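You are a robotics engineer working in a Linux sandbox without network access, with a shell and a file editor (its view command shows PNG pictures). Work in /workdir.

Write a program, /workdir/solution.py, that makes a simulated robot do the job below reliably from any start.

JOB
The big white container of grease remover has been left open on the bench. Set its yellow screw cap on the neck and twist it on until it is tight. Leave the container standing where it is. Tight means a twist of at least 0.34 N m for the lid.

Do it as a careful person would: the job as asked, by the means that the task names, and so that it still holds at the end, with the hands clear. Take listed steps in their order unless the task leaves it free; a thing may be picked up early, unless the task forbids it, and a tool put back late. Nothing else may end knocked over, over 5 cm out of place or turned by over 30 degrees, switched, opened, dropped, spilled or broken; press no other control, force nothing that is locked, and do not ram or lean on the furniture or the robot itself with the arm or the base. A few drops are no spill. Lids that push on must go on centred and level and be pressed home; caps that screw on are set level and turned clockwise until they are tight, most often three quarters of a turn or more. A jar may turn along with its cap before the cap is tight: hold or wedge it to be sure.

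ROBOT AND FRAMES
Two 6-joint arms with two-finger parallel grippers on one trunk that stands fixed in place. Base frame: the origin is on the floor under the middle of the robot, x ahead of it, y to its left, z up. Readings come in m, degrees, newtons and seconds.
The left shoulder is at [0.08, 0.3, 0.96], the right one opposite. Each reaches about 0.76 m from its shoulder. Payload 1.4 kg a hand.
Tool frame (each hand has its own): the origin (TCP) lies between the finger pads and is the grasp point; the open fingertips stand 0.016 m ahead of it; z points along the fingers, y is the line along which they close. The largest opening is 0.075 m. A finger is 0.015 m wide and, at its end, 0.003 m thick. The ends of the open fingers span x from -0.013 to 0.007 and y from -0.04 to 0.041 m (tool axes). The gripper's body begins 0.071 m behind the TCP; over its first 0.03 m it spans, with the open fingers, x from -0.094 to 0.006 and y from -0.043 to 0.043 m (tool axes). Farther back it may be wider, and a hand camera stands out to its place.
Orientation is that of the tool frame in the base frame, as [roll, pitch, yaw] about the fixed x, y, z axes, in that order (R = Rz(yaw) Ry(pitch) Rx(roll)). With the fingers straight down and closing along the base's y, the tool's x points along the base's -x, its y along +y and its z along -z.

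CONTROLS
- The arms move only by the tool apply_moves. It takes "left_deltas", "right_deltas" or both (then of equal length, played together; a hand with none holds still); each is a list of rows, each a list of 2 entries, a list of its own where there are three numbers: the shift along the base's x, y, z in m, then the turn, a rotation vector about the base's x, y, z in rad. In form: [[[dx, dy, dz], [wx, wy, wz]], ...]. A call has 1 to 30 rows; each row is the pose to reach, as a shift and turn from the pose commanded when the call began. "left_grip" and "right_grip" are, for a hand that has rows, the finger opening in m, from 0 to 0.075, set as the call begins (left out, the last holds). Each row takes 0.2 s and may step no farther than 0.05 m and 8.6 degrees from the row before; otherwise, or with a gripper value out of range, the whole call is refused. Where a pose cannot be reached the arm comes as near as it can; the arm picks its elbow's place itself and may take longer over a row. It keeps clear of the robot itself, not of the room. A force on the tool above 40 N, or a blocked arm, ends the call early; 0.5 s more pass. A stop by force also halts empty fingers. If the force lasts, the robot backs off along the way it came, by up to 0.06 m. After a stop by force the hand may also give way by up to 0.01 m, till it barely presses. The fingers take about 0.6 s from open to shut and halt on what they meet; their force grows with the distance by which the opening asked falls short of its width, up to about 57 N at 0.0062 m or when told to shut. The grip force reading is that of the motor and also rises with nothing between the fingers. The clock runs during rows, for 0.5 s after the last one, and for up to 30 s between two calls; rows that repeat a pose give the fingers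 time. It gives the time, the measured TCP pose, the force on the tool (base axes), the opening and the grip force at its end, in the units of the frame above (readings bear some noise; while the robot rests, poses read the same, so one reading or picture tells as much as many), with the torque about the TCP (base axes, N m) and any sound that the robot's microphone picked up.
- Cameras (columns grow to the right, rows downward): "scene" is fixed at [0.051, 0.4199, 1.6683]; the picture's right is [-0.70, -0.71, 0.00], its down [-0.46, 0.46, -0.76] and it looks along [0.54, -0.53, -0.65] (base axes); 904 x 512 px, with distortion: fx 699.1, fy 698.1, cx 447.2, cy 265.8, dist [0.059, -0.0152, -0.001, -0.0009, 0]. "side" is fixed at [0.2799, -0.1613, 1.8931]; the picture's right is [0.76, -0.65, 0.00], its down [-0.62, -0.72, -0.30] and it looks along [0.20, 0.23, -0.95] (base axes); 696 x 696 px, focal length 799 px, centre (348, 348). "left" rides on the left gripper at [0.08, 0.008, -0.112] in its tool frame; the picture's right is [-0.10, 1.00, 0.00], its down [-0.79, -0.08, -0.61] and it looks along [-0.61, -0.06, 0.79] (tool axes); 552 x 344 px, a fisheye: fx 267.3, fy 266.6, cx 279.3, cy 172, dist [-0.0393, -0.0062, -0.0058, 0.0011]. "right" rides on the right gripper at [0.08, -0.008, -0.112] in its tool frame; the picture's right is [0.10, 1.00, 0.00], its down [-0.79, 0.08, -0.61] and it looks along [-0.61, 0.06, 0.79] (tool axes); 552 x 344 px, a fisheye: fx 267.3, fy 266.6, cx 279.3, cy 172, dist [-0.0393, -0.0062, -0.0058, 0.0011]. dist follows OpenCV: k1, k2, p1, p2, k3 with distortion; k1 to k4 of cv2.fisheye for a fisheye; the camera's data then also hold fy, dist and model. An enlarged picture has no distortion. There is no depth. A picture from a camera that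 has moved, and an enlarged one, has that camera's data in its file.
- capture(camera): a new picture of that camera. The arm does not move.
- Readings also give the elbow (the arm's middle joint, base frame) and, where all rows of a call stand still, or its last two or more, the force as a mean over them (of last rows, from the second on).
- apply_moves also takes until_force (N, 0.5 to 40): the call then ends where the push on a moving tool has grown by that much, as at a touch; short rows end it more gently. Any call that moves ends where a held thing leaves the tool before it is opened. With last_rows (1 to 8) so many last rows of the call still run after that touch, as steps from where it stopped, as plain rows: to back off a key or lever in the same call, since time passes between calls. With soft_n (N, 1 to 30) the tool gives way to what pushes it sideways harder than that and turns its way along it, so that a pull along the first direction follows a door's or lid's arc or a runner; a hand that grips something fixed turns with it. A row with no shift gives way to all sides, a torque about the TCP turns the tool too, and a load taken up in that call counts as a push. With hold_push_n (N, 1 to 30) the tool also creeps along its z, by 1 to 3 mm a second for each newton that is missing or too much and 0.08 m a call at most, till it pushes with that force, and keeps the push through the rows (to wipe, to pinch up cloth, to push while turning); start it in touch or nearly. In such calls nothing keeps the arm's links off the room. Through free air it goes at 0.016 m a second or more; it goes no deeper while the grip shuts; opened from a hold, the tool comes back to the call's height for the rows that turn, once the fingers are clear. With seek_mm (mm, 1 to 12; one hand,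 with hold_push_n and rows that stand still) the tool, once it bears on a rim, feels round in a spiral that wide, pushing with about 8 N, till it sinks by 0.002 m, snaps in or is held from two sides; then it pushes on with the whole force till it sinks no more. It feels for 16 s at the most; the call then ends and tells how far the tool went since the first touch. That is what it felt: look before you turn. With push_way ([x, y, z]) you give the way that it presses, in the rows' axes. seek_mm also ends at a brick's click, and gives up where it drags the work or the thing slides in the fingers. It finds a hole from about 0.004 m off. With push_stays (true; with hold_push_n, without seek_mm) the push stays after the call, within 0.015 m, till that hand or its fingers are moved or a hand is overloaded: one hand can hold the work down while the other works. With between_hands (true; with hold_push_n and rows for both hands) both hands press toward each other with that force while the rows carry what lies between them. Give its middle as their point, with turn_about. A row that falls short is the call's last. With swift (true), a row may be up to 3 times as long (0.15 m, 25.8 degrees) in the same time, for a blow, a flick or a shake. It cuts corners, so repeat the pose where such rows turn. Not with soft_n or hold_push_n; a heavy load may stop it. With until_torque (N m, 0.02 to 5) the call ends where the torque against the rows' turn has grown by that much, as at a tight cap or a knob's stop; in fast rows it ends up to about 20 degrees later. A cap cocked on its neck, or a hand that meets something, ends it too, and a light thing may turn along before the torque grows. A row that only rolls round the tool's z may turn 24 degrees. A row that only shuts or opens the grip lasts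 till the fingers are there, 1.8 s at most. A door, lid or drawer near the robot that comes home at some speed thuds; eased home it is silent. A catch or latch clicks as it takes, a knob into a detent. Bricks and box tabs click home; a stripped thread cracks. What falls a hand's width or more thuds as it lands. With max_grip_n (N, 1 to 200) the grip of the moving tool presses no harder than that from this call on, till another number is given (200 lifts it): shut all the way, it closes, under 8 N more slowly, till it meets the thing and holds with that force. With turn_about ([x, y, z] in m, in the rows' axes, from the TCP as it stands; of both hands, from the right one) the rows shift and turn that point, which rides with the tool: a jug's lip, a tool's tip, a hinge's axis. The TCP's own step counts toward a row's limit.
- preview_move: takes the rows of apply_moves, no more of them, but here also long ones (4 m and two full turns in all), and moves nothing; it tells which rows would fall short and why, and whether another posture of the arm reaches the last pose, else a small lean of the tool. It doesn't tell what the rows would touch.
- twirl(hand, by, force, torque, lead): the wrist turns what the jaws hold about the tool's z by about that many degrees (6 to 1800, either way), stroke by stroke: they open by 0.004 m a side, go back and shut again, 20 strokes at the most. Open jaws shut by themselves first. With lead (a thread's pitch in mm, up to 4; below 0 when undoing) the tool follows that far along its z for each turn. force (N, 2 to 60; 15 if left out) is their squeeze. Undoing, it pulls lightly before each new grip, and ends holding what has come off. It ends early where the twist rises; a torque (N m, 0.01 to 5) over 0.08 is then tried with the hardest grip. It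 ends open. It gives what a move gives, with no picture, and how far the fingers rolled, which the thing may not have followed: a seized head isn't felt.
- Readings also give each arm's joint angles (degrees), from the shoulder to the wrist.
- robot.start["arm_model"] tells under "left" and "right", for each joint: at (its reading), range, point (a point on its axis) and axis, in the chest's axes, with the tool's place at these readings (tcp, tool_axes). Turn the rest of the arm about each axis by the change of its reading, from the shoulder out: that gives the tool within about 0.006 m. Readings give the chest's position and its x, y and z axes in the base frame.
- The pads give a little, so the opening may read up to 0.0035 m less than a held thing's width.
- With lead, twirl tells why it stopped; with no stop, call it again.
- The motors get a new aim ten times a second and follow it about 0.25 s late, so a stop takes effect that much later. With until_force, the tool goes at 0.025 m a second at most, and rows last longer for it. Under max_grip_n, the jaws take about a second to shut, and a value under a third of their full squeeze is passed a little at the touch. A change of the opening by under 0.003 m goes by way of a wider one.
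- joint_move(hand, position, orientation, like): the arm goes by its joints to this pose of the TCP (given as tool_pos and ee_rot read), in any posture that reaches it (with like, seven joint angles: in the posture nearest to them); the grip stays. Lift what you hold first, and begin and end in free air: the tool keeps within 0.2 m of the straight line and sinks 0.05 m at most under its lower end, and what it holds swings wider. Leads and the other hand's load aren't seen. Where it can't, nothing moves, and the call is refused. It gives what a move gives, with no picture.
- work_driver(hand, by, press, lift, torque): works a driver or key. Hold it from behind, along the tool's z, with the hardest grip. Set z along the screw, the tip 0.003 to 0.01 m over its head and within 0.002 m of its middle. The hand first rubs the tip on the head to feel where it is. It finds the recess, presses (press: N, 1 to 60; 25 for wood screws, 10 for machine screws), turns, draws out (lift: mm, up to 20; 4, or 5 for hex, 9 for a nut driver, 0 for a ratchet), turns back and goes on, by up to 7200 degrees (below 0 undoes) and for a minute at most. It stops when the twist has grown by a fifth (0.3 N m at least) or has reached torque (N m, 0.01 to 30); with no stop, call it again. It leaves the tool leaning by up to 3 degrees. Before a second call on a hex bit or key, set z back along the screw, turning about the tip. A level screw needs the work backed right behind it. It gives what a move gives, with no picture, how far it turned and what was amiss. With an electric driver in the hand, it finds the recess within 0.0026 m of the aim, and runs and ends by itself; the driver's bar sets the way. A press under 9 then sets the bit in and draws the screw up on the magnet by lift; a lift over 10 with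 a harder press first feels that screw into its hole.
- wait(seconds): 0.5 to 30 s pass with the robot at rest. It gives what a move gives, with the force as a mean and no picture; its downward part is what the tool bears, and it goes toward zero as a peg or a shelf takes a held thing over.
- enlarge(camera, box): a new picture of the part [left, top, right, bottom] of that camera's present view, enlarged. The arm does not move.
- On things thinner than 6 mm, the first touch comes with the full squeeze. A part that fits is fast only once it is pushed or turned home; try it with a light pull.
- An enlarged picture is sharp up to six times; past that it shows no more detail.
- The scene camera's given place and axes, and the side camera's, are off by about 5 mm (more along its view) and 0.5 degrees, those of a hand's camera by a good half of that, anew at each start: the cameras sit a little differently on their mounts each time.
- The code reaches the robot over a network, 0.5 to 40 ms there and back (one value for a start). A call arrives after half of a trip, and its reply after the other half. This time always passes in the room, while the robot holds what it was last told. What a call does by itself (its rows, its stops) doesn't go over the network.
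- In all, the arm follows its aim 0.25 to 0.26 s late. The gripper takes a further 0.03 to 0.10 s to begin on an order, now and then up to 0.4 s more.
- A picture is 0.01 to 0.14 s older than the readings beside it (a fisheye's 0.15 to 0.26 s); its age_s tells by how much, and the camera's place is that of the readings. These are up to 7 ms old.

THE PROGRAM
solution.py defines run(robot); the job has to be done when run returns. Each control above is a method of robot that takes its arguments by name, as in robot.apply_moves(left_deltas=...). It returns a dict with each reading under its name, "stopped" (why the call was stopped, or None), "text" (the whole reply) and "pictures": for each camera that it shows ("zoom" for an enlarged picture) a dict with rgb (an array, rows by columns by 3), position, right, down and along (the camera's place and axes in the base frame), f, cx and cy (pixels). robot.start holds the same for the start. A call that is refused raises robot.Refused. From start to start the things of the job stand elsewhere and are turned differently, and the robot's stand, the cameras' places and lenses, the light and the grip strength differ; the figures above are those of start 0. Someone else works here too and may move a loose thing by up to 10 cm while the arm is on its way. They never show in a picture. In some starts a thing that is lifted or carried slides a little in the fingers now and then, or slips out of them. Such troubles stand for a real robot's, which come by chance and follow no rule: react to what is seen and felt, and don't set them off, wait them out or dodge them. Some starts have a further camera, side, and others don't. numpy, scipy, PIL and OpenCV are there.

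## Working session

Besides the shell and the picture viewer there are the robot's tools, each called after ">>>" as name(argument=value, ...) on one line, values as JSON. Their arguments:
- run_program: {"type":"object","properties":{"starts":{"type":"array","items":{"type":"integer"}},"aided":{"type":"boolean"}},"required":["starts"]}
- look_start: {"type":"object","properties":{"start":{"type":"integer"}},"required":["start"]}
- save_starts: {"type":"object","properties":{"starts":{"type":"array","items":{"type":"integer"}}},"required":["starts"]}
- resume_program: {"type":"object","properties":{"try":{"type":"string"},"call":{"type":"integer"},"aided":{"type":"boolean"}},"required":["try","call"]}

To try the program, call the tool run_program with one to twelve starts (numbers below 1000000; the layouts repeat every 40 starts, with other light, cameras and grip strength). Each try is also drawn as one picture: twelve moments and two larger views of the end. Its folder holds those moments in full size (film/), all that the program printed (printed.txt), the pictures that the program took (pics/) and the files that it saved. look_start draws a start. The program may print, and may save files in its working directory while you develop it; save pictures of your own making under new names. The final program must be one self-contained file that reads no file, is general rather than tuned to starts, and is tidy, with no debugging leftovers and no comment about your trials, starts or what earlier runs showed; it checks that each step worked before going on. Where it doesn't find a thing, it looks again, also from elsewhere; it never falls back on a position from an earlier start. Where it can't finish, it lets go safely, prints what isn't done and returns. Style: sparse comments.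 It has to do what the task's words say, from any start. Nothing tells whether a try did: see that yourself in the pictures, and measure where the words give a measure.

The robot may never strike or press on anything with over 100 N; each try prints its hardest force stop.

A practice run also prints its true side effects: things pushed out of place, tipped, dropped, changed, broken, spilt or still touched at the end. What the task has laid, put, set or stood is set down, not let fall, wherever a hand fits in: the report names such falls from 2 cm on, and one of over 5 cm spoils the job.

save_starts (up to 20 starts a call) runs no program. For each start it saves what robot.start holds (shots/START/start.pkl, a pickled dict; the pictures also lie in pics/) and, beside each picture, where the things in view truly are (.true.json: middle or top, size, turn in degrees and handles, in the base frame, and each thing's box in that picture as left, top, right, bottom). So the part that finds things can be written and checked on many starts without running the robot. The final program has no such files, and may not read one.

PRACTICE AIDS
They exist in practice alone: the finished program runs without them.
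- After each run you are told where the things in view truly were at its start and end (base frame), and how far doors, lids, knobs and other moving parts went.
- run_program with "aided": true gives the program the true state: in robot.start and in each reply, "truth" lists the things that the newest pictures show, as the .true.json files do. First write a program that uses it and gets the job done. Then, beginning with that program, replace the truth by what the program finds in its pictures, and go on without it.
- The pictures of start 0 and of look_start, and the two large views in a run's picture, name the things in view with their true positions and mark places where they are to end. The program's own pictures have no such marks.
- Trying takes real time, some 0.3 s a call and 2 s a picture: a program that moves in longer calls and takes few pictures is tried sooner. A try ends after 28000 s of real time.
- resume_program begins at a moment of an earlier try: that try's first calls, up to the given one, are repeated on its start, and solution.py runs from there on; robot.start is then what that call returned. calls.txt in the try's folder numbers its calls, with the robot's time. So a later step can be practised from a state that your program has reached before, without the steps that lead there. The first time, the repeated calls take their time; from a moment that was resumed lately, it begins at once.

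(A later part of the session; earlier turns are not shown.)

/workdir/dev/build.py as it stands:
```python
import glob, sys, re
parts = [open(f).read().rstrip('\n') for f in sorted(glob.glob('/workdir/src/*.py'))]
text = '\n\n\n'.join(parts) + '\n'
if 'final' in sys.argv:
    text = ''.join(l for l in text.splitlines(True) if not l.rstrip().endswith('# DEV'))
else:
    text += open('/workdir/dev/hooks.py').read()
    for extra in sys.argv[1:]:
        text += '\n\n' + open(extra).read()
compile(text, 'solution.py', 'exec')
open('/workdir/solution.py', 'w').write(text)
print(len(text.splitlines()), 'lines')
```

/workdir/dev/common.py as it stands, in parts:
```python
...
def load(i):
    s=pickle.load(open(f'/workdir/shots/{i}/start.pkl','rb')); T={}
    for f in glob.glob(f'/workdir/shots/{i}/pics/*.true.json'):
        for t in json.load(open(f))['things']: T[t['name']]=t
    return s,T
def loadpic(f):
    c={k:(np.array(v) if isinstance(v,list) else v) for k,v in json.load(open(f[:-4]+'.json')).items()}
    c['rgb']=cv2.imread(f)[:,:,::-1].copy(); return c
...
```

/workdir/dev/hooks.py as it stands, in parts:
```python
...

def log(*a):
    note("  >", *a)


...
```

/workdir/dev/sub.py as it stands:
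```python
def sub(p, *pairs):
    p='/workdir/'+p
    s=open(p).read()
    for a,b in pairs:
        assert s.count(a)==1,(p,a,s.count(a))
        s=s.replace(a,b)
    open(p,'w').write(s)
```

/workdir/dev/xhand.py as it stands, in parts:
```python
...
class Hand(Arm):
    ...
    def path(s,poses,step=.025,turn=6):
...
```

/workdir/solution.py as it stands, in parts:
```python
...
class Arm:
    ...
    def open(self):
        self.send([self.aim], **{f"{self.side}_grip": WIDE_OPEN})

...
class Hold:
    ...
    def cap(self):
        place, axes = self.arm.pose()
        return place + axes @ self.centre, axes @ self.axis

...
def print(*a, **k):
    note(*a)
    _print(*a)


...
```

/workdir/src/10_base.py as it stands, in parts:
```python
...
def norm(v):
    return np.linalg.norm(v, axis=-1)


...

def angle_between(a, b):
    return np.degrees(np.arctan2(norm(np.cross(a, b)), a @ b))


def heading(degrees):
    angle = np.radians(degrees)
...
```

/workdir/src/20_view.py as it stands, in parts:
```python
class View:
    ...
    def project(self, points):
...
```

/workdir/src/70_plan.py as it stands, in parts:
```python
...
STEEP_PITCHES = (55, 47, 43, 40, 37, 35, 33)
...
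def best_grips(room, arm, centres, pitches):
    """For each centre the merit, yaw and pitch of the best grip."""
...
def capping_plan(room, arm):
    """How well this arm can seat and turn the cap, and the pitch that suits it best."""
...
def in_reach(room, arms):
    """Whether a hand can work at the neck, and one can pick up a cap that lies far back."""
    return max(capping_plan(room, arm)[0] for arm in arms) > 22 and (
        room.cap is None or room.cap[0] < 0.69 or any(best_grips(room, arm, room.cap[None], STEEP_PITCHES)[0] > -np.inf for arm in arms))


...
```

>>> run_program(starts=[150,180,238,183,189,205,218,228], aided=true)

```text
start 150: the program ran to its end; ended at 320 s after 265 calls; force stops 0; side effects: none; picture: runs/044_start150/film.png
truly, at the start (base frame, m): grease remover container middle [0.623, 0.248, 0.941], turned 76.0 degrees; lid middle [0.63, 0.01, 0.811], turned -90.0 degrees; tool drawer middle [0.703, -0.18, 0.687], slid to 0.0 (shut 0.0, open 0.36)
truly, at the end (base frame, m): grease remover container middle [0.621, 0.246, 0.941], turned 70.0 degrees; lid middle [0.621, 0.246, 1.076], turned 28.0 degrees; tool drawer middle [0.703, -0.18, 0.687], slid to 0.0 (shut 0.0, open 0.36)
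truly, parts that move: tool drawer slides from 0 (shut) to 360 (open) mm: 0 at the start, 0 to 0 on the way, 0 at the end; height gauge lever turns from 0 (shut) to 60 (open) degrees: -0 at the start, -0 to -0 on the way, -0 at the end; gauge platen slides from 0 (shut) to 55 (open) mm: -0 at the start, -0 to -0 on the way, -0 at the end; height gauge zero button slides from 0 (shut) to 4 (open) mm: -0 at the start, -0 to -0 on the way, -0 at the end
Done: the cap is on the container and tight.

start 180: the program ran to its end; ended at 300 s after 240 calls; force stops 0; side effects: none; picture: runs/044_start180/film.png
truly, at the start (base frame, m): grease remover container middle [0.718, 0.082, 0.941], turned 74.0 degrees; lid middle [0.727, -0.14, 0.811], turned -90.0 degrees; tool drawer middle [0.703, -0.18, 0.687], slid to 0.0 (shut 0.0, open 0.36)
truly, at the end (base frame, m): grease remover container middle [0.721, 0.086, 0.941], turned 65.0 degrees; tool drawer middle [0.703, -0.18, 0.687], slid to 0.0 (shut 0.0, open 0.36); lid middle [0.721, 0.086, 1.076], turned -2.0 degrees
truly, parts that move: tool drawer slides from 0 (shut) to 360 (open) mm: 0 at the start, 0 to 0 on the way, 0 at the end; height gauge lever turns from 0 (shut) to 60 (open) degrees: -0 at the start, -0 to -0 on the way, -0 at the end; gauge platen slides from 0 (shut) to 55 (open) mm: -0 at the start, -0 to -0 on the way, -0 at the end; air valve turns from 0 (shut) to 90 (open) degrees: 0 at the start, 0 to 0 on the way, 0 at the end; gauge start button slides from 0 (shut) to 4 (open) mm: -0 at the start, -0 to -0 on the way, -0 at the end; mastering button slides from 0 (shut) to 4 (open) mm: -0 at the start, -0 to -0 on the way, -0 at the end; reset button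 slides from 0 (shut) to 4 (open) mm: -0 at the start, -0 to -0 on the way, -0 at the end; height gauge zero button slides from 0 (shut) to 4 (open) mm: -0 at the start, -0 to -0 on the way, -0 at the end
Done: the cap is on the container and tight.

start 238: the program ran to its end; ended at 335 s after 270 calls; force stops 0; side effects: none; picture: runs/044_start238/film.png
truly, at the start (base frame, m): grease remover container middle [0.741, 0.153, 0.941], turned 124.0 degrees; lid middle [0.63, -0.093, 0.811], turned -90.0 degrees; tool drawer middle [0.703, -0.08, 0.687], slid to 0.0 (shut 0.0, open 0.36)
truly, at the end (base frame, m): grease remover container middle [0.737, 0.151, 0.941], turned 109.0 degrees; tool drawer middle [0.703, -0.08, 0.687], slid to 0.0 (shut 0.0, open 0.36); lid middle [0.737, 0.151, 1.076], turned -6.0 degrees
truly, parts that move: tool drawer slides from 0 (shut) to 360 (open) mm: 0 at the start, 0 to 0 on the way, 0 at the end; height gauge lever turns from 0 (shut) to 60 (open) degrees: -0 at the start, -0 to -0 on the way, -0 at the end; air valve turns from 0 (shut) to 90 (open) degrees: 0 at the start, 0 to 0 on the way, 0 at the end; gauge platen slides from 0 (shut) to 55 (open) mm: -0 at the start, -0 to -0 on the way, -0 at the end; mastering button slides from 0 (shut) to 4 (open) mm: -0 at the start, -0 to -0 on the way, -0 at the end; gauge start button slides from 0 (shut) to 4 (open) mm: -0 at the start, -0 to -0 on the way, -0 at the end; reset button slides from 0 (shut) to 4 (open) mm: -0 at the start, -0 to -0 on the way, -0 at the end; height gauge zero button slides from 0 (shut) to 4 (open) mm: -0 at the start, -0 to -0 on the way, -0 at the end
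Done: the cap is on the container and tight.

start 183: the program ran to its end; ended at 326 s after 255 calls; force stops 0; side effects: none; picture: runs/044_start183/film.png
truly, at the start (base frame, m): grease remover container middle [0.722, 0.083, 0.941], turned -3.0 degrees; lid middle [0.728, -0.09, 0.811], turned -90.0 degrees; tool drawer middle [0.703, -0.13, 0.687], slid to 0.0 (shut 0.0, open 0.36)
truly, at the end (base frame, m): grease remover container middle [0.723, 0.084, 0.941], turned -6.0 degrees; tool drawer middle [0.703, -0.13, 0.687], slid to 0.0 (shut 0.0, open 0.36); lid middle [0.723, 0.084, 1.076], turned -1.0 degrees
truly, parts that move: tool drawer slides from 0 (shut) to 360 (open) mm: 0 at the start, 0 to 0 on the way, 0 at the end; height gauge lever turns from 0 (shut) to 60 (open) degrees: -0 at the start, -0 to -0 on the way, -0 at the end; gauge platen slides from 0 (shut) to 55 (open) mm: -0 at the start, -0 to -0 on the way, -0 at the end; air valve turns from 0 (shut) to 90 (open) degrees: 0 at the start, 0 to 0 on the way, 0 at the end; gauge start button slides from 0 (shut) to 4 (open) mm: -0 at the start, -0 to -0 on the way, -0 at the end; mastering button slides from 0 (shut) to 4 (open) mm: -0 at the start, -0 to -0 on the way, -0 at the end; reset button slides from 0 (shut) to 4 (open) mm: -0 at the start, -0 to -0 on the way, -0 at the end; height gauge zero button slides from 0 (shut) to 4 (open) mm: -0 at the start, -0 to -0 on the way, -0 at the end
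Done: the cap is on the container and tight.

start 189: the program ran to its end; ended at 339 s after 267 calls; force stops 0; side effects: none; picture: runs/044_start189/film.png
truly, at the start (base frame, m): grease remover container middle [0.663, 0.078, 0.941], turned -168.0 degrees; lid middle [0.726, -0.14, 0.811], turned -90.0 degrees; tool drawer middle [0.753, -0.18, 0.687], slid to 0.0 (shut 0.0, open 0.36)
truly, at the end (base frame, m): grease remover container middle [0.662, 0.077, 0.941], turned -175.0 degrees; lid middle [0.662, 0.077, 1.076], turned 6.0 degrees; tool drawer middle [0.753, -0.18, 0.687], slid to 0.0 (shut 0.0, open 0.36)
truly, parts that move: tool drawer slides from 0 (shut) to 360 (open) mm: 0 at the start, 0 to 0 on the way, 0 at the end; height gauge lever turns from 0 (shut) to 60 (open) degrees: -0 at the start, -0 to -0 on the way, -0 at the end; gauge platen slides from 0 (shut) to 55 (open) mm: -0 at the start, -0 to -0 on the way, -0 at the end; gauge start button slides from 0 (shut) to 4 (open) mm: -0 at the start, -0 to -0 on the way, -0 at the end; height gauge zero button slides from 0 (shut) to 4 (open) mm: -0 at the start, -0 to -0 on the way, -0 at the end; mastering button slides from 0 (shut) to 4 (open) mm: -0 at the start, -0 to -0 on the way, -0 at the end; air valve turns from 0 (shut) to 90 (open) degrees: 0 at the start, 0 to 0 on the way, 0 at the end; reset button slides from 0 (shut) to 4 (open) mm: -0 at the start, -0 to -0 on the way, -0 at the end
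Done: the cap is on the container and tight.

start 205: the program ran to its end; ended at 324 s after 271 calls; force stops 0; side effects: none; picture: runs/044_start205/film.png
truly, at the start (base frame, m): grease remover container middle [0.754, 0.102, 0.941], turned 78.0 degrees; lid middle [0.63, 0.033, 0.811], turned -90.0 degrees; tool drawer middle [0.703, -0.13, 0.687], slid to 0.0 (shut 0.0, open 0.36)
truly, at the end (base frame, m): grease remover container middle [0.752, 0.103, 0.941], turned 70.0 degrees; tool drawer middle [0.703, -0.13, 0.687], slid to 0.0 (shut 0.0, open 0.36); lid middle [0.752, 0.103, 1.076], turned 5.0 degrees
truly, parts that move: tool drawer slides from 0 (shut) to 360 (open) mm: 0 at the start, 0 to 0 on the way, 0 at the end; height gauge lever turns from 0 (shut) to 60 (open) degrees: -0 at the start, -0 to -0 on the way, -0 at the end; gauge platen slides from 0 (shut) to 55 (open) mm: -0 at the start, -0 to -0 on the way, -0 at the end; height gauge zero button slides from 0 (shut) to 4 (open) mm: -0 at the start, -0 to -0 on the way, -0 at the end; gauge start button slides from 0 (shut) to 4 (open) mm: -0 at the start, -0 to -0 on the way, -0 at the end
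Done: the cap is on the container and tight.

start 218: the program ran to its end; ended at 324 s after 264 calls; force stops 0; side effects: none; picture: runs/044_start218/film.png
truly, at the start (base frame, m): grease remover container middle [0.751, 0.104, 0.941], turned -103.0 degrees; lid middle [0.665, -0.09, 0.811], turned -90.0 degrees; tool drawer middle [0.703, -0.13, 0.687], slid to 0.0 (shut 0.0, open 0.36)
truly, at the end (base frame, m): grease remover container middle [0.749, 0.103, 0.941], turned -113.0 degrees; tool drawer middle [0.703, -0.13, 0.687], slid to 0.0 (shut 0.0, open 0.36); lid middle [0.749, 0.103, 1.076], turned 1.0 degrees
truly, parts that move: tool drawer slides from 0 (shut) to 360 (open) mm: 0 at the start, 0 to 0 on the way, 0 at the end; height gauge lever turns from 0 (shut) to 60 (open) degrees: -0 at the start, -0 to -0 on the way, -0 at the end; gauge platen slides from 0 (shut) to 55 (open) mm: -0 at the start, -0 to -0 on the way, -0 at the end; air valve turns from 0 (shut) to 90 (open) degrees: 0 at the start, 0 to 0 on the way, 0 at the end; gauge start button slides from 0 (shut) to 4 (open) mm: -0 at the start, -0 to -0 on the way, -0 at the end; mastering button slides from 0 (shut) to 4 (open) mm: -0 at the start, -0 to -0 on the way, -0 at the end; height gauge zero button slides from 0 (shut) to 4 (open) mm: -0 at the start, -0 to -0 on the way, -0 at the end; reset button slides from 0 (shut) to 4 (open) mm: -0 at the start, -0 to -0 on the way, -0 at the end
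Done: the cap is on the container and tight.

start 228: the program ran to its end; ended at 318 s after 259 calls; force stops 0; side effects: none; picture: runs/044_start228/film.png
truly, at the start (base frame, m): grease remover container middle [0.743, 0.077, 0.941], turned -175.0 degrees; lid middle [0.68, -0.075, 0.811], turned -90.0 degrees; tool drawer middle [0.753, -0.18, 0.687], slid to 0.0 (shut 0.0, open 0.36)
truly, at the end (base frame, m): grease remover container middle [0.746, 0.079, 0.941], turned 175.0 degrees; tool drawer middle [0.753, -0.18, 0.687], slid to 0.0 (shut 0.0, open 0.36); lid middle [0.746, 0.079, 1.076], turned -10.0 degrees
truly, parts that move: tool drawer slides from 0 (shut) to 360 (open) mm: 0 at the start, 0 to 0 on the way, 0 at the end; height gauge lever turns from 0 (shut) to 60 (open) degrees: -0 at the start, -0 to -0 on the way, -0 at the end; gauge platen slides from 0 (shut) to 55 (open) mm: -0 at the start, -0 to -0 on the way, -0 at the end; height gauge zero button slides from 0 (shut) to 4 (open) mm: -0 at the start, -0 to -0 on the way, -0 at the end; air valve turns from 0 (shut) to 90 (open) degrees: 0 at the start, 0 to 0 on the way, 0 at the end
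Done: the cap is on the container and tight.
```

```bash
cd /workdir; cat dev/ramp.py; python dev/ramp.py 044; grep -c shift runs/044*/log.txt; grep -h "Setback" runs/044*/log.txt
```

```text
import sys,re,glob,numpy as np,cv2
P=[];rows=[]
for f in sorted(sum((glob.glob(f'/workdir/runs/{a}_start*/log.txt') for a in sys.argv[1:]),[])):
    rel=None;tot=0;on=False;pts=[];j0=None;tmax=0
    for l in open(f):
        m=re.search(r'rel\[(-?\d+) (-?\d+) (-?\d+)\] y(-?\d+)\.0 t(\d+) jug\[(\S+) (\S+)\] y(-?\d+)\.0 t(\d+)',l)
        if m and l.startswith('t'):
            r=int(m[8])-int(m[4]); J=np.array([float(m[6]),float(m[7]),int(m[8])])
            if int(m[3])>10: on=False;tot=0;pts=[]
            elif not on: on=True;j0=J
            elif rel is not None: tot+=(r-rel+180)%360-180; tmax=max(tmax,int(m[9]))
            rel=r
        if l.startswith('  > twist'): pts.append((tot,float(l.split()[2])))
    if not pts: continue
    a=np.array(pts); grow=np.r_[True,np.diff(a[:,0])>=2]
    k=(a[:,0]>246)&grow
    print(f.split('/')[3],'total',tot,'jug turn',(J[2]-j0[2]+180)%360-180,'shift',((J-j0)[:2]*1e3).round(),'tilt',tmax,'|',' '.join(f'{x:.0f}:{y:.2f}' for x,y in a[a[:,0]>236]))
    P.append(a[grow])
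P=np.vstack(P)
for lo in range(224,276,4):
    k=(P[:,0]>=lo)&(P[:,0]<lo+4)
    if k.any(): print(lo,k.sum(),P[k,0].mean().round(1),P[k,1].mean().round(3),P[k,1].std().round(3))
044_start150 total 261 jug turn -6.0 shift [-2. -2.] tilt 0 | 238:-0.06 239:-0.00 244:0.16 250:0.26 253:0.36 255:0.36 258:0.53 259:0.50 260:0.42 262:0.58
044_start180 total 260 jug turn -9.0 shift [4. 4.] tilt 0 | 240:0.09 241:-0.01 246:0.16 249:0.28 252:0.30 253:0.25 254:0.32 258:0.42 258:0.47 260:0.56
044_start183 total 261 jug turn -3.0 shift [1. 1.] tilt 0 | 237:0.02 243:0.06 244:0.10 250:0.28 253:0.28 256:0.30 258:0.48 260:0.44 262:0.51
044_start189 total 262 jug turn -7.0 shift [-2. -1.] tilt 0 | 237:0.02 243:0.05 245:0.02 249:0.24 252:0.29 255:0.34 258:0.51 260:0.53 260:0.44 262:0.40 262:0.55
044_start205 total 262 jug turn -8.0 shift [-1.  1.] tilt 0 | 238:-0.05 244:0.06 249:0.17 252:0.24 254:0.38 256:0.51 259:0.47 261:0.54 261:0.55 262:0.58
044_start218 total 261 jug turn -9.0 shift [-2. -1.] tilt 0 | 242:0.08 248:0.19 249:0.24 252:0.28 255:0.40 258:0.40 260:0.35 261:0.52 261:0.38 262:0.51
044_start228 total 261 jug turn -10.0 shift [3. 2.] tilt 0 | 237:0.07 243:0.04 249:0.15 251:0.15 254:0.25 255:0.43 258:0.45 259:0.42 261:0.49 262:0.60 261:0.55
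044_start238 total 261 jug turn -15.0 shift [-4. -2.] tilt 0 | 239:0.03 246:0.11 246:0.15 249:0.09 255:0.41 256:0.37 258:0.42 260:0.50 260:0.42 260:0.48 261:0.45 261:0.54
224 6 225.7 0.033 0.025
228 5 230.0 0.024 0.014
232 4 232.8 0.065 0.032
236 7 237.4 0.013 0.047
240 5 242.2 0.064 0.019
244 5 245.0 0.102 0.055
248 9 249.3 0.201 0.063
252 12 253.5 0.324 0.056
256 10 257.7 0.449 0.065
260 10 260.8 0.49 0.069
runs/044_start150/log.txt:0
runs/044_start180/log.txt:2
runs/044_start183/log.txt:0
runs/044_start189/log.txt:0
runs/044_start205/log.txt:0
runs/044_start218/log.txt:0
runs/044_start228/log.txt:0
runs/044_start238/log.txt:0
```

```bash
cd /workdir && python dev/build.py final && grep -n "DEV\|log(\|checkpoint\|Counting\|open(\"" solution.py; python -m pyflakes solution.py 2>&1 | head; awk 'length>130' solution.py | wc -l; awk '{print length}' solution.py | sort -n | tail -3; python - <<'E'
import re
t=open('/workdir/solution.py').read()
for n in sorted(set(re.findall(r'def (\w+)',t))|set(re.findall(r'^([A-Z_]+)\b',t,re.M))):
    if len(re.findall(r'\b'+n+r'\b',t))<2: print('unused',n)
E
```

```text
1616 lines
158:            self.edge_maps[blur] = edge_ways(np.log(self.grey(blur) + 25), 0.03 / blur)
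261:    grey = np.log(view.grey(1.0) + 25)
497:    grey = np.log(view.grey(0.8) + 25)
python3.13: No module named pyflakes
4
131
132
137
unused angle_between
```

```bash
cd /workdir && python - <<'E'
import sys; sys.path.insert(0,'dev')
from sub import sub
fn='''def angle_between(a, b):
    return np.degrees(np.arctan2(norm(np.cross(a, b)), a @ b))


'''
sub('src/10_base.py',(fn,''))
h=open('dev/hooks.py').read()
open('dev/hooks.py','w').write(h.replace('def log(*a):',fn+'def log(*a):'))
sub('src/70_plan.py',('''    return max(capping_plan(room, arm)[0] for arm in arms) > 22 and (
        room.cap is None or room.cap[0] < 0.69 or any(best_grips(room, arm, room.cap[None], STEEP_PITCHES)[0] > -np.inf for arm in arms))
''','''    if max(capping_plan(room, arm)[0] for arm in arms) < 22:
        return False
    return (room.cap is None or room.cap[0] < 0.69
            or any(best_grips(room, arm, room.cap[None], STEEP_PITCHES)[0] > -np.inf for arm in arms))
'''))
E
python dev/build.py final; awk 'length>126 {print NR": "$0}' solution.py; cp solution.py dev/final_a.py
```

```text
1614 lines
313:     outlines = [along_hull(convex_hull(view.project(mouth + part @ turn.T)), 0.005 / view.pixel_size(mouth)) for part in JUG_PARTS]
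335:     return np.mean((colours.min(1) > 1.05 * np.median(view.rgb[::8, ::8])) & (np.ptp(colours, axis=1) < 0.25 * colours.max(1)))
561:                 for x, y, z, r in ([-0.003, 0.036, 0.008, 0.008], [-0.008, 0.036, -0.015, 0.011], [-0.018, 0.034, -0.045, 0.016])]
832:                          corner_gap(ahead + 0.08, 0.4 - np.abs(y), z - 0.14), corner_gap(x - 0.1, np.abs(y) - 0.16)]) - BALL_RADII
986:             plans.append((yaws[end - 1] - yaws[start] + 700 * min(gap[start:end].min(), 0.012), pitch, yaws[end - 1], yaws[start]))
1153:         raise Trouble(f"the {'bench' if not self.edge_seen else 'container' if room.mouth is None else 'cap'} is not to be seen")
1335:                 self.strained = 0.0 if max(twists[-2:]) < 0.14 and len(twists) > 3 else self.strained + step * (twists[-1] > 0.2)
1443:             arm.follow(arm.line([(place - back * axes[:, 2] + up * UP, axes) for back, up in ((0.02, 0.01), (0.08, 0.025))])[0])
1491:         route = level_route(room, arm, grip_pose(room.cap, yaw, pitch, up=carrying_height(pitch)), standoff, scout.other_balls(arm))
```

>>> run_program(starts=[20400,31241,42082,52923,63764,74605,85446,96287,107128,117969,128810,139651])

```text
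start 20400: the program ran to its end; ended at 298 s after 260 calls; force stops 0; side effects: none; picture: runs/045_start20400/film.png
truly, at the start (base frame, m): grease remover container middle [0.601, 0.112, 0.941], turned 92.0 degrees; lid middle [0.58, -0.046, 0.811], turned -90.0 degrees; tool drawer middle [0.653, -0.18, 0.687], slid to 0.0 (shut 0.0, open 0.36); inspection pad middle [0.812, -0.2, 0.804], turned -87.0 degrees
truly, at the end (base frame, m): grease remover container middle [0.601, 0.112, 0.941], turned 82.0 degrees; lid middle [0.601, 0.112, 1.076], turned -37.0 degrees; tool drawer middle [0.653, -0.18, 0.687], slid to 0.0 (shut 0.0, open 0.36); inspection pad middle [0.812, -0.2, 0.804], turned -87.0 degrees
truly, parts that move: tool drawer slides from 0 (shut) to 360 (open) mm: 0 at the start, 0 to 0 on the way, 0 at the end; height gauge lever turns from 0 (shut) to 60 (open) degrees: -0 at the start, -0 to -0 on the way, -0 at the end; gauge platen slides from 0 (shut) to 55 (open) mm: -0 at the start, -0 to -0 on the way, -0 at the end; height gauge zero button slides from 0 (shut) to 4 (open) mm: -0 at the start, -0 to -0 on the way, -0 at the end
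Done: the cap is on the container and tight.

start 31241: the program ran to its end; ended at 275 s after 237 calls; force stops 0; side effects: none; picture: runs/045_start31241/film.png
truly, at the start (base frame, m): grease remover container middle [0.672, 0.284, 0.941], turned 116.0 degrees; lid middle [0.63, 0.13, 0.811], turned -90.0 degrees; tool drawer middle [0.703, -0.08, 0.687], slid to 0.0 (shut 0.0, open 0.36)
truly, at the end (base frame, m): grease remover container middle [0.675, 0.289, 0.941], turned 108.0 degrees; lid middle [0.675, 0.289, 1.076], turned -30.0 degrees; tool drawer middle [0.703, -0.08, 0.687], slid to 0.0 (shut 0.0, open 0.36)
truly, parts that move: tool drawer slides from 0 (shut) to 360 (open) mm: 0 at the start, 0 to 0 on the way, 0 at the end; height gauge lever turns from 0 (shut) to 60 (open) degrees: -0 at the start, -0 to -0 on the way, -0 at the end; gauge platen slides from 0 (shut) to 55 (open) mm: -0 at the start, -0 to -0 on the way, -0 at the end; height gauge zero button slides from 0 (shut) to 4 (open) mm: -0 at the start, -0 to -0 on the way, -0 at the end
Done: the cap is on the container and tight.

start 42082: the program ran to its end; ended at 272 s after 224 calls; force stops 0; side effects: none; picture: runs/045_start42082/film.png
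truly, at the start (base frame, m): grease remover container middle [0.695, 0.095, 0.941], turned -58.0 degrees; lid middle [0.619, -0.14, 0.811], turned -90.0 degrees; tool drawer middle [0.753, -0.18, 0.687], slid to 0.0 (shut 0.0, open 0.36)
truly, at the end (base frame, m): grease remover container middle [0.691, 0.092, 0.941], turned -70.0 degrees; lid middle [0.691, 0.092, 1.076], turned 17.0 degrees; tool drawer middle [0.753, -0.18, 0.687], slid to 0.0 (shut 0.0, open 0.36)
truly, parts that move: tool drawer slides from 0 (shut) to 360 (open) mm: 0 at the start, 0 to 0 on the way, 0 at the end; height gauge lever turns from 0 (shut) to 60 (open) degrees: -0 at the start, -0 to -0 on the way, -0 at the end; gauge platen slides from 0 (shut) to 55 (open) mm: -0 at the start, -0 to -0 on the way, -0 at the end
Done: the cap is on the container and tight.

start 52923: the program ran to its end; ended at 314 s after 260 calls; force stops 0; side effects: none; picture: runs/045_start52923/film.png
truly, at the start (base frame, m): grease remover container middle [0.702, 0.258, 0.941], turned 83.0 degrees; lid middle [0.58, 0.051, 0.811], turned -90.0 degrees; tool drawer middle [0.653, -0.18, 0.687], slid to 0.0 (shut 0.0, open 0.36); inspection pad middle [0.812, -0.2, 0.804], turned -87.0 degrees
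truly, at the end (base frame, m): grease remover container middle [0.703, 0.259, 0.941], turned 73.0 degrees; tool drawer middle [0.653, -0.18, 0.687], slid to 0.0 (shut 0.0, open 0.36); lid middle [0.703, 0.259, 1.076], turned 24.0 degrees; inspection pad middle [0.812, -0.2, 0.804], turned -87.0 degrees
truly, parts that move: tool drawer slides from 0 (shut) to 360 (open) mm: 0 at the start, 0 to 0 on the way, 0 at the end; height gauge lever turns from 0 (shut) to 60 (open) degrees: -0 at the start, -0 to -0 on the way, -0 at the end; gauge platen slides from 0 (shut) to 55 (open) mm: -0 at the start, -0 to -0 on the way, -0 at the end; height gauge zero button slides from 0 (shut) to 4 (open) mm: -0 at the start, -0 to -0 on the way, -0 at the end; gauge start button slides from 0 (shut) to 4 (open) mm: -0 at the start, -0 to -0 on the way, -0 at the end; mastering button slides from 0 (shut) to 4 (open) mm: -0 at the start, -0 to -0 on the way, -0 at the end; air valve turns from 0 (shut) to 90 (open) degrees: 0 at the start, 0 to 0 on the way, 0 at the end; reset button slides from 0 (shut) to 4 (open) mm: -0 at the start, -0 to -0 on the way, -0 at the end
Done: the cap is on the container and tight.

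start 63764: the program ran to its end; ended at 313 s after 259 calls; force stops 0; side effects: none; picture: runs/045_start63764/film.png
truly, at the start (base frame, m): grease remover container middle [0.744, 0.12, 0.941], turned 173.0 degrees; lid middle [0.667, -0.09, 0.811], turned -90.0 degrees; tool drawer middle [0.703, -0.13, 0.687], slid to 0.0 (shut 0.0, open 0.36)
truly, at the end (base frame, m): grease remover container middle [0.745, 0.12, 0.941], turned 165.0 degrees; tool drawer middle [0.703, -0.13, 0.687], slid to 0.0 (shut 0.0, open 0.36); lid middle [0.745, 0.12, 1.076], turned 4.0 degrees
truly, parts that move: tool drawer slides from 0 (shut) to 360 (open) mm: 0 at the start, 0 to 0 on the way, 0 at the end; height gauge lever turns from 0 (shut) to 60 (open) degrees: -0 at the start, -0 to -0 on the way, -0 at the end; gauge platen slides from 0 (shut) to 55 (open) mm: -0 at the start, -0 to -0 on the way, -0 at the end; air valve turns from 0 (shut) to 90 (open) degrees: 0 at the start, 0 to 0 on the way, 0 at the end; mastering button slides from 0 (shut) to 4 (open) mm: -0 at the start, -0 to -0 on the way, -0 at the end; height gauge zero button slides from 0 (shut) to 4 (open) mm: -0 at the start, -0 to -0 on the way, -0 at the end; reset button slides from 0 (shut) to 4 (open) mm: -0 at the start, -0 to -0 on the way, -0 at the end; belt speed dial turns from 0 (shut) to 120 (open) degrees: 60 at the start, 60 to 60 on the way, 60 at the end
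Done: the cap is on the container and tight.

start 74605: the program ran to its end; ended at 325 s after 264 calls; force stops 0; side effects: none; picture: runs/045_start74605/film.png
truly, at the start (base frame, m): grease remover container middle [0.754, 0.102, 0.941], turned 78.0 degrees; lid middle [0.63, 0.033, 0.811], turned -90.0 degrees; tool drawer middle [0.703, -0.13, 0.687], slid to 0.0 (shut 0.0, open 0.36)
truly, at the end (base frame, m): grease remover container middle [0.752, 0.101, 0.941], turned 72.0 degrees; tool drawer middle [0.703, -0.13, 0.687], slid to 0.0 (shut 0.0, open 0.36); lid middle [0.752, 0.101, 1.076], turned 29.0 degrees
truly, parts that move: tool drawer slides from 0 (shut) to 360 (open) mm: 0 at the start, 0 to 0 on the way, 0 at the end; height gauge lever turns from 0 (shut) to 60 (open) degrees: -0 at the start, -0 to -0 on the way, -0 at the end; gauge platen slides from 0 (shut) to 55 (open) mm: -0 at the start, -0 to -0 on the way, -0 at the end; height gauge zero button slides from 0 (shut) to 4 (open) mm: -0 at the start, -0 to -0 on the way, -0 at the end; air valve turns from 0 (shut) to 90 (open) degrees: 0 at the start, 0 to 0 on the way, 0 at the end; gauge start button slides from 0 (shut) to 4 (open) mm: -0 at the start, -0 to -0 on the way, -0 at the end
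Done: the cap is on the container and tight.

start 85446: the program ran to its end; ended at 304 s after 260 calls; force stops 0; side effects: none; picture: runs/045_start85446/film.png
truly, at the start (base frame, m): grease remover container middle [0.64, 0.129, 0.941], turned -160.0 degrees; lid middle [0.661, -0.09, 0.811], turned -90.0 degrees; tool drawer middle [0.653, -0.13, 0.687], slid to 0.0 (shut 0.0, open 0.36); inspection pad middle [0.812, -0.15, 0.804], turned -87.0 degrees
truly, at the end (base frame, m): grease remover container middle [0.642, 0.131, 0.941], turned -167.0 degrees; lid middle [0.642, 0.131, 1.076], turned 27.0 degrees; tool drawer middle [0.653, -0.13, 0.687], slid to 0.0 (shut 0.0, open 0.36); inspection pad middle [0.812, -0.15, 0.804], turned -87.0 degrees
truly, parts that move: tool drawer slides from 0 (shut) to 360 (open) mm: 0 at the start, 0 to 0 on the way, 0 at the end; height gauge lever turns from 0 (shut) to 60 (open) degrees: -0 at the start, -0 to -0 on the way, -0 at the end; gauge platen slides from 0 (shut) to 55 (open) mm: -0 at the start, -0 to -0 on the way, -0 at the end; air valve turns from 0 (shut) to 90 (open) degrees: 0 at the start, 0 to 0 on the way, 0 at the end; gauge start button slides from 0 (shut) to 4 (open) mm: -0 at the start, -0 to -0 on the way, -0 at the end; mastering button slides from 0 (shut) to 4 (open) mm: -0 at the start, -0 to -0 on the way, -0 at the end; reset button slides from 0 (shut) to 4 (open) mm: -0 at the start, -0 to -0 on the way, -0 at the end; height gauge zero button slides from 0 (shut) to 4 (open) mm: -0 at the start, -0 to -0 on the way, -0 at the end
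Done: the cap is on the container and tight.

start 96287: the program ran to its end; ended at 309 s after 272 calls; force stops 0; side effects: none; picture: runs/045_start96287/film.png
truly, at the start (base frame, m): grease remover container middle [0.641, -0.022, 0.941], turned 16.0 degrees; lid middle [0.58, -0.18, 0.811], turned -90.0 degrees; tool drawer middle [0.653, -0.18, 0.687], slid to 0.0 (shut 0.0, open 0.36); inspection pad middle [0.812, -0.2, 0.804], turned -87.0 degrees
truly, at the end (base frame, m): grease remover container middle [0.639, -0.023, 0.941], turned 8.0 degrees; tool drawer middle [0.653, -0.18, 0.687], slid to 0.0 (shut 0.0, open 0.36); lid middle [0.639, -0.023, 1.076], turned 28.0 degrees; inspection pad middle [0.812, -0.2, 0.804], turned -87.0 degrees
truly, parts that move: tool drawer slides from 0 (shut) to 360 (open) mm: 0 at the start, 0 to 0 on the way, 0 at the end; height gauge lever turns from 0 (shut) to 60 (open) degrees: -0 at the start, -0 to -0 on the way, -0 at the end; air valve turns from 0 (shut) to 90 (open) degrees: 0 at the start, 0 to 0 on the way, 0 at the end; gauge platen slides from 0 (shut) to 55 (open) mm: -0 at the start, -0 to -0 on the way, -0 at the end; mastering button slides from 0 (shut) to 4 (open) mm: -0 at the start, -0 to -0 on the way, -0 at the end; gauge start button slides from 0 (shut) to 4 (open) mm: -0 at the start, -0 to -0 on the way, -0 at the end; reset button slides from 0 (shut) to 4 (open) mm: -0 at the start, -0 to -0 on the way, -0 at the end; height gauge zero button slides from 0 (shut) to 4 (open) mm: -0 at the start, -0 to -0 on the way, -0 at the end
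Done: the cap is on the container and tight.

start 107128: the program ran to its end; ended at 300 s after 253 calls; force stops 0; side effects: none; picture: runs/045_start107128/film.png
truly, at the start (base frame, m): grease remover container middle [0.601, 0.138, 0.941], turned -62.0 degrees; tool drawer middle [0.653, -0.13, 0.687], slid to 0.0 (shut 0.0, open 0.36); lid middle [0.7, -0.09, 0.811], turned -90.0 degrees; inspection pad middle [0.812, -0.15, 0.804], turned -87.0 degrees
truly, at the end (base frame, m): grease remover container middle [0.597, 0.135, 0.941], turned -69.0 degrees; lid middle [0.597, 0.135, 1.076], turned 25.0 degrees; tool drawer middle [0.653, -0.13, 0.687], slid to 0.0 (shut 0.0, open 0.36)
truly, parts that move: tool drawer slides from 0 (shut) to 360 (open) mm: 0 at the start, 0 to 0 on the way, 0 at the end; height gauge lever turns from 0 (shut) to 60 (open) degrees: -0 at the start, -0 to -0 on the way, -0 at the end; gauge platen slides from 0 (shut) to 55 (open) mm: -0 at the start, -0 to -0 on the way, -0 at the end; air valve turns from 0 (shut) to 90 (open) degrees: 0 at the start, 0 to 0 on the way, 0 at the end; height gauge zero button slides from 0 (shut) to 4 (open) mm: -0 at the start, -0 to -0 on the way, -0 at the end; gauge start button slides from 0 (shut) to 4 (open) mm: -0 at the start, -0 to -0 on the way, -0 at the end; reset button slides from 0 (shut) to 4 (open) mm: -0 at the start, -0 to -0 on the way, -0 at the end; belt speed dial turns from 0 (shut) to 120 (open) degrees: 60 at the start, 60 to 60 on the way, 60 at the end
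Done: the cap is on the container and tight.

start 117969: the program ran to its end; ended at 303 s after 254 calls; force stops 0; side effects: none; picture: runs/045_start117969/film.png
truly, at the start (base frame, m): grease remover container middle [0.63, -0.05, 0.941], turned -132.0 degrees; lid middle [0.63, -0.243, 0.811], turned -90.0 degrees; tool drawer middle [0.703, -0.13, 0.687], slid to 0.0 (shut 0.0, open 0.36)
truly, at the end (base frame, m): grease remover container middle [0.63, -0.05, 0.941], turned -137.0 degrees; lid middle [0.63, -0.05, 1.076], turned 19.0 degrees; tool drawer middle [0.703, -0.13, 0.687], slid to 0.0 (shut 0.0, open 0.36)
truly, parts that move: tool drawer slides from 0 (shut) to 360 (open) mm: 0 at the start, 0 to 0 on the way, 0 at the end; air valve turns from 0 (shut) to 90 (open) degrees: 0 at the start, 0 to 0 on the way, 0 at the end; height gauge lever turns from 0 (shut) to 60 (open) degrees: -0 at the start, -0 to -0 on the way, -0 at the end; gauge platen slides from 0 (shut) to 55 (open) mm: -0 at the start, -0 to -0 on the way, -0 at the end; belt speed dial turns from 0 (shut) to 120 (open) degrees: 60 at the start, 60 to 60 on the way, 60 at the end; reset button slides from 0 (shut) to 4 (open) mm: -0 at the start, -0 to -0 on the way, -0 at the end
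Done: the cap is on the container and tight.

start 128810: the program ran to its end; ended at 307 s after 260 calls; force stops 0; side effects: none; picture: runs/045_start128810/film.png
truly, at the start (base frame, m): grease remover container middle [0.695, 0.166, 0.941], turned -140.0 degrees; lid middle [0.63, -0.022, 0.811], turned -90.0 degrees; tool drawer middle [0.703, -0.13, 0.687], slid to 0.0 (shut 0.0, open 0.36)
truly, at the end (base frame, m): grease remover container middle [0.69, 0.163, 0.941], turned -151.0 degrees; lid middle [0.69, 0.163, 1.076], turned 15.0 degrees; tool drawer middle [0.703, -0.13, 0.687], slid to 0.0 (shut 0.0, open 0.36)
truly, parts that move: tool drawer slides from 0 (shut) to 360 (open) mm: 0 at the start, 0 to 0 on the way, 0 at the end; height gauge lever turns from 0 (shut) to 60 (open) degrees: -0 at the start, -0 to -0 on the way, -0 at the end; gauge platen slides from 0 (shut) to 55 (open) mm: -0 at the start, -0 to -0 on the way, -0 at the end; height gauge zero button slides from 0 (shut) to 4 (open) mm: -0 at the start, -0 to -0 on the way, -0 at the end
Done: the cap is on the container and tight.

start 139651: the program ran to its end; ended at 292 s after 248 calls; force stops 0; side effects: none; picture: runs/045_start139651/film.png
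truly, at the start (base frame, m): grease remover container middle [0.586, 0.285, 0.941], turned 87.0 degrees; tool drawer middle [0.703, -0.18, 0.687], slid to 0.0 (shut 0.0, open 0.36); lid middle [0.63, 0.057, 0.811], turned -90.0 degrees
truly, at the end (base frame, m): grease remover container middle [0.586, 0.286, 0.941], turned 80.0 degrees; lid middle [0.586, 0.286, 1.076], turned 27.0 degrees; tool drawer middle [0.703, -0.18, 0.687], slid to 0.0 (shut 0.0, open 0.36)
truly, parts that move: tool drawer slides from 0 (shut) to 360 (open) mm: 0 at the start, 0 to 0 on the way, 0 at the end; height gauge lever turns from 0 (shut) to 60 (open) degrees: -0 at the start, -0 to -0 on the way, -0 at the end; gauge platen slides from 0 (shut) to 55 (open) mm: -0 at the start, -0 to -0 on the way, -0 at the end; height gauge zero button slides from 0 (shut) to 4 (open) mm: -0 at the start, -0 to -0 on the way, -0 at the end
Done: the cap is on the container and tight.
```

```bash
cd /workdir && cmp solution.py dev/final_a.py && echo same; ls runs | tail -13; cat runs/045*/printed.txt | sort | uniq -c; ls runs/045_start20400 runs/045_start20400/film
```

```text
same
044_start238
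045_start107128
045_start117969
045_start128810
045_start139651
045_start20400
045_start31241
045_start42082
045_start52923
045_start63764
045_start74605
045_start85446
045_start96287
     12 Done: the cap is on the container and tight.
runs/045_start20400:
calls.txt
film
film.png
pics
printed.txt
solution.py

runs/045_start20400/film:
00_0s.png
01_15s.png
02_36s.png
03_58s.png
04_80s.png
05_103s.png
06_124s.png
07_155s.png
08_184s.png
09_216s.png
10_271s.png
11_298s.png
```

View /workdir/runs/045_start74605/film.png

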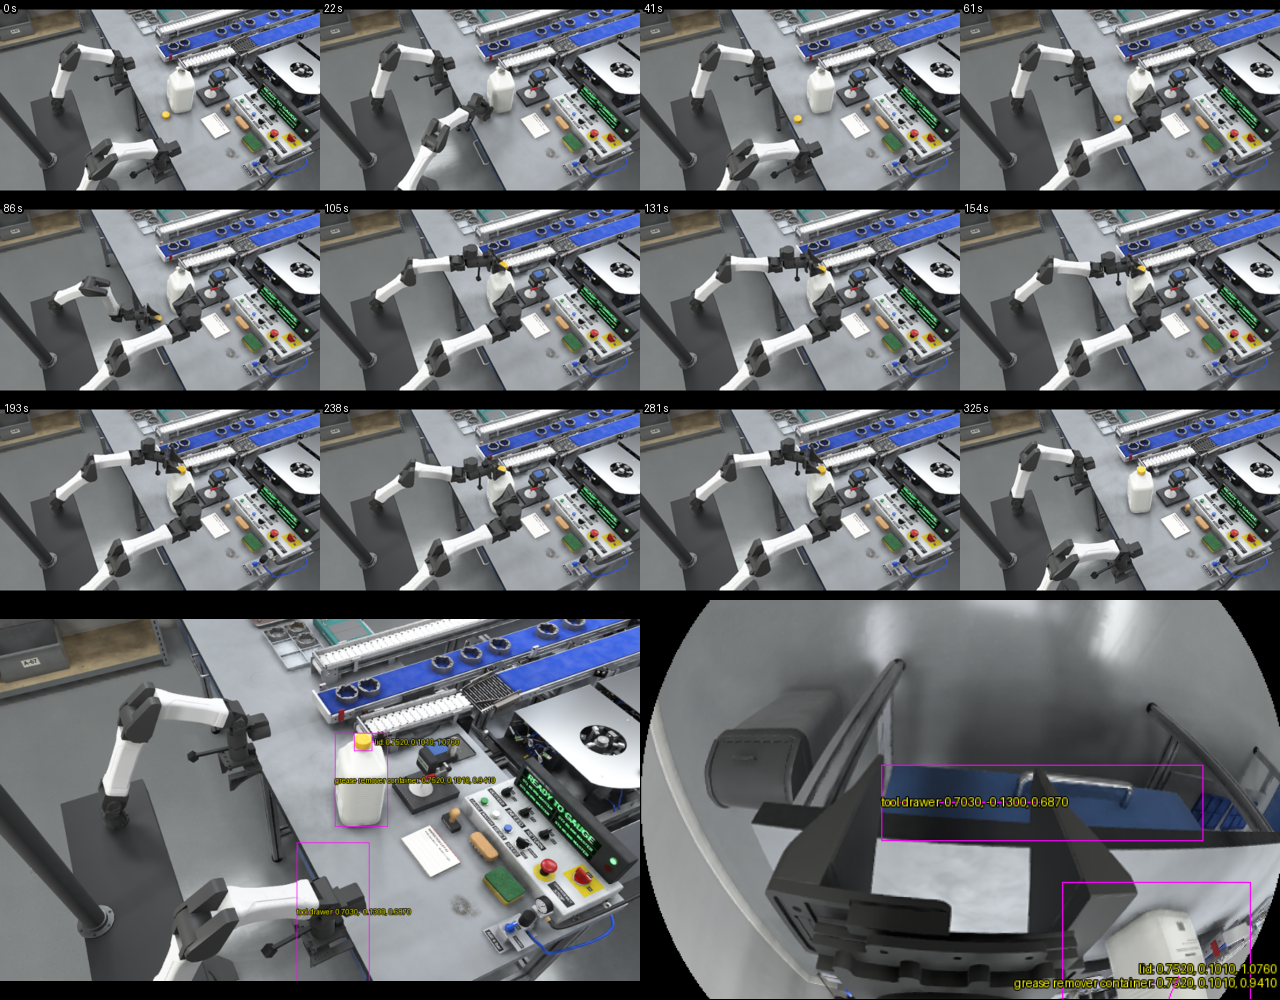

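```bash
cd /workdir && tail -25 runs/045_start74605/calls.txt | cut -c1-260; grep -n "#" solution.py | cut -c1-170
```

```text
240 282.3 s capture
241 282.5 s enlarge
242 285.6 s apply_moves
243 286.6 s wait
244 286.7 s capture
245 286.9 s enlarge
246 288.9 s apply_moves
247 289.9 s wait
248 291.4 s apply_moves
249 292.8 s apply_moves
250 294.1 s apply_moves
251 295.5 s apply_moves
252 296.8 s apply_moves
253 298.6 s apply_moves
254 299.5 s apply_moves
255 300.5 s apply_moves
256 301.2 s apply_moves
257 303.6 s apply_moves
258 308.8 s apply_moves
259 315.3 s apply_moves
260 318.5 s apply_moves
261 320.5 s apply_moves
262 320.5 s capture
263 320.6 s capture
264 325.3 s apply_moves
24:CAP_ON_THREAD = 0.023  # the cap's middle above the mouth where it first meets the thread
25:CAP_SEATED = 0.007  # and where it has slid down over it
270:        seen &= dark | (((uv - np.roll(uv, len(uv) // 2, 0)) * normals).sum(1) > 1.5 * steps[-1])  # else the two edges mix
558:STIFFNESS = np.array([80.0, 80.0, 80.0, 10.0, 10.0, 10.0])  # N m per radian
559:# Balls (x, y, z, radius in the tool frame) round the open fingers, the camera and the gripper's body.
586:        self.safe_range[2, 0] = np.radians(32)  # a straighter elbow makes the arm jump
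591:        self.offset = np.zeros(6)  # true joint angles less those read
592:        self.bias = np.radians([0, 0.1, 0.08, 0.03, 0, 0])  # angles read less those aimed at
594:        self.effort = np.zeros(2)  # the downward push and the clockwise twist that the aim provides for
893:CAP_AHEAD = 0.004  # of the TCP, when gripped
1065:    if eyes:  # lines of sight that cross well give the depth
1080:RAISED = np.radians([[10, 0, 42, 68, 75, -105], [-5, 0, 42, 78, 55, 108]])  # the hand's camera high over the bench
1251:        if len(clear) < len(views):  # a blocked view only adds stray edges
1256:AIMED_TWIST = TIGHT + 0.1  # allows for the readings' friction
1257:PRESS = 4.8  # N; keeps the container from turning along
1337:        except Setback:  # an arm that trails its aim too far is stopped as blocked
1367:        self.busy, self.hold = None, None  # the arm that is at the cap, and its hold while it carries it
1525:        except Setback:  # high over the neck, more cameras see it
```

```bash
cd /workdir && python - <<'E'
import glob,cv2,numpy as np,json
ims=[]
for d in sorted(glob.glob('runs/045_*')):
    f=sorted(glob.glob(d+'/pics/*_scene.png'))[-1]; im=cv2.imread(f)
    c=json.load(open(f[:-4]+'.json'))
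    import sys; sys.path.insert(0,'dev')
    from common import loadpic,project
    J={20400:(.601,.112),31241:(.675,.289),42082:(.691,.092),52923:(.703,.259),63764:(.745,.12),74605:(.752,.101),85446:(.642,.131),96287:(.639,-.023),107128:(.597,.135),117969:(.63,-.05),128810:(.69,.163),139651:(.586,.286)}[int(d.split('start')[1])]
    u,v=project(loadpic(f),[*J,1.0]); k=2.0*600/c['f']*np.linalg.norm(np.array(c['position'])-[*J,1.0])/1.1
    t=cv2.warpAffine(im,np.array([[k,0,150-k*u],[0,k,170-k*v]]),(300,340),flags=cv2.INTER_CUBIC)
    cv2.putText(t,d[9:],(3,14),0,.5,(0,0,255),1); ims.append(t)
cv2.imwrite('dev/v.png',np.vstack([np.hstack(ims[i:i+4]) for i in (0,4,8)]))
E
```

```text
(no output)
```

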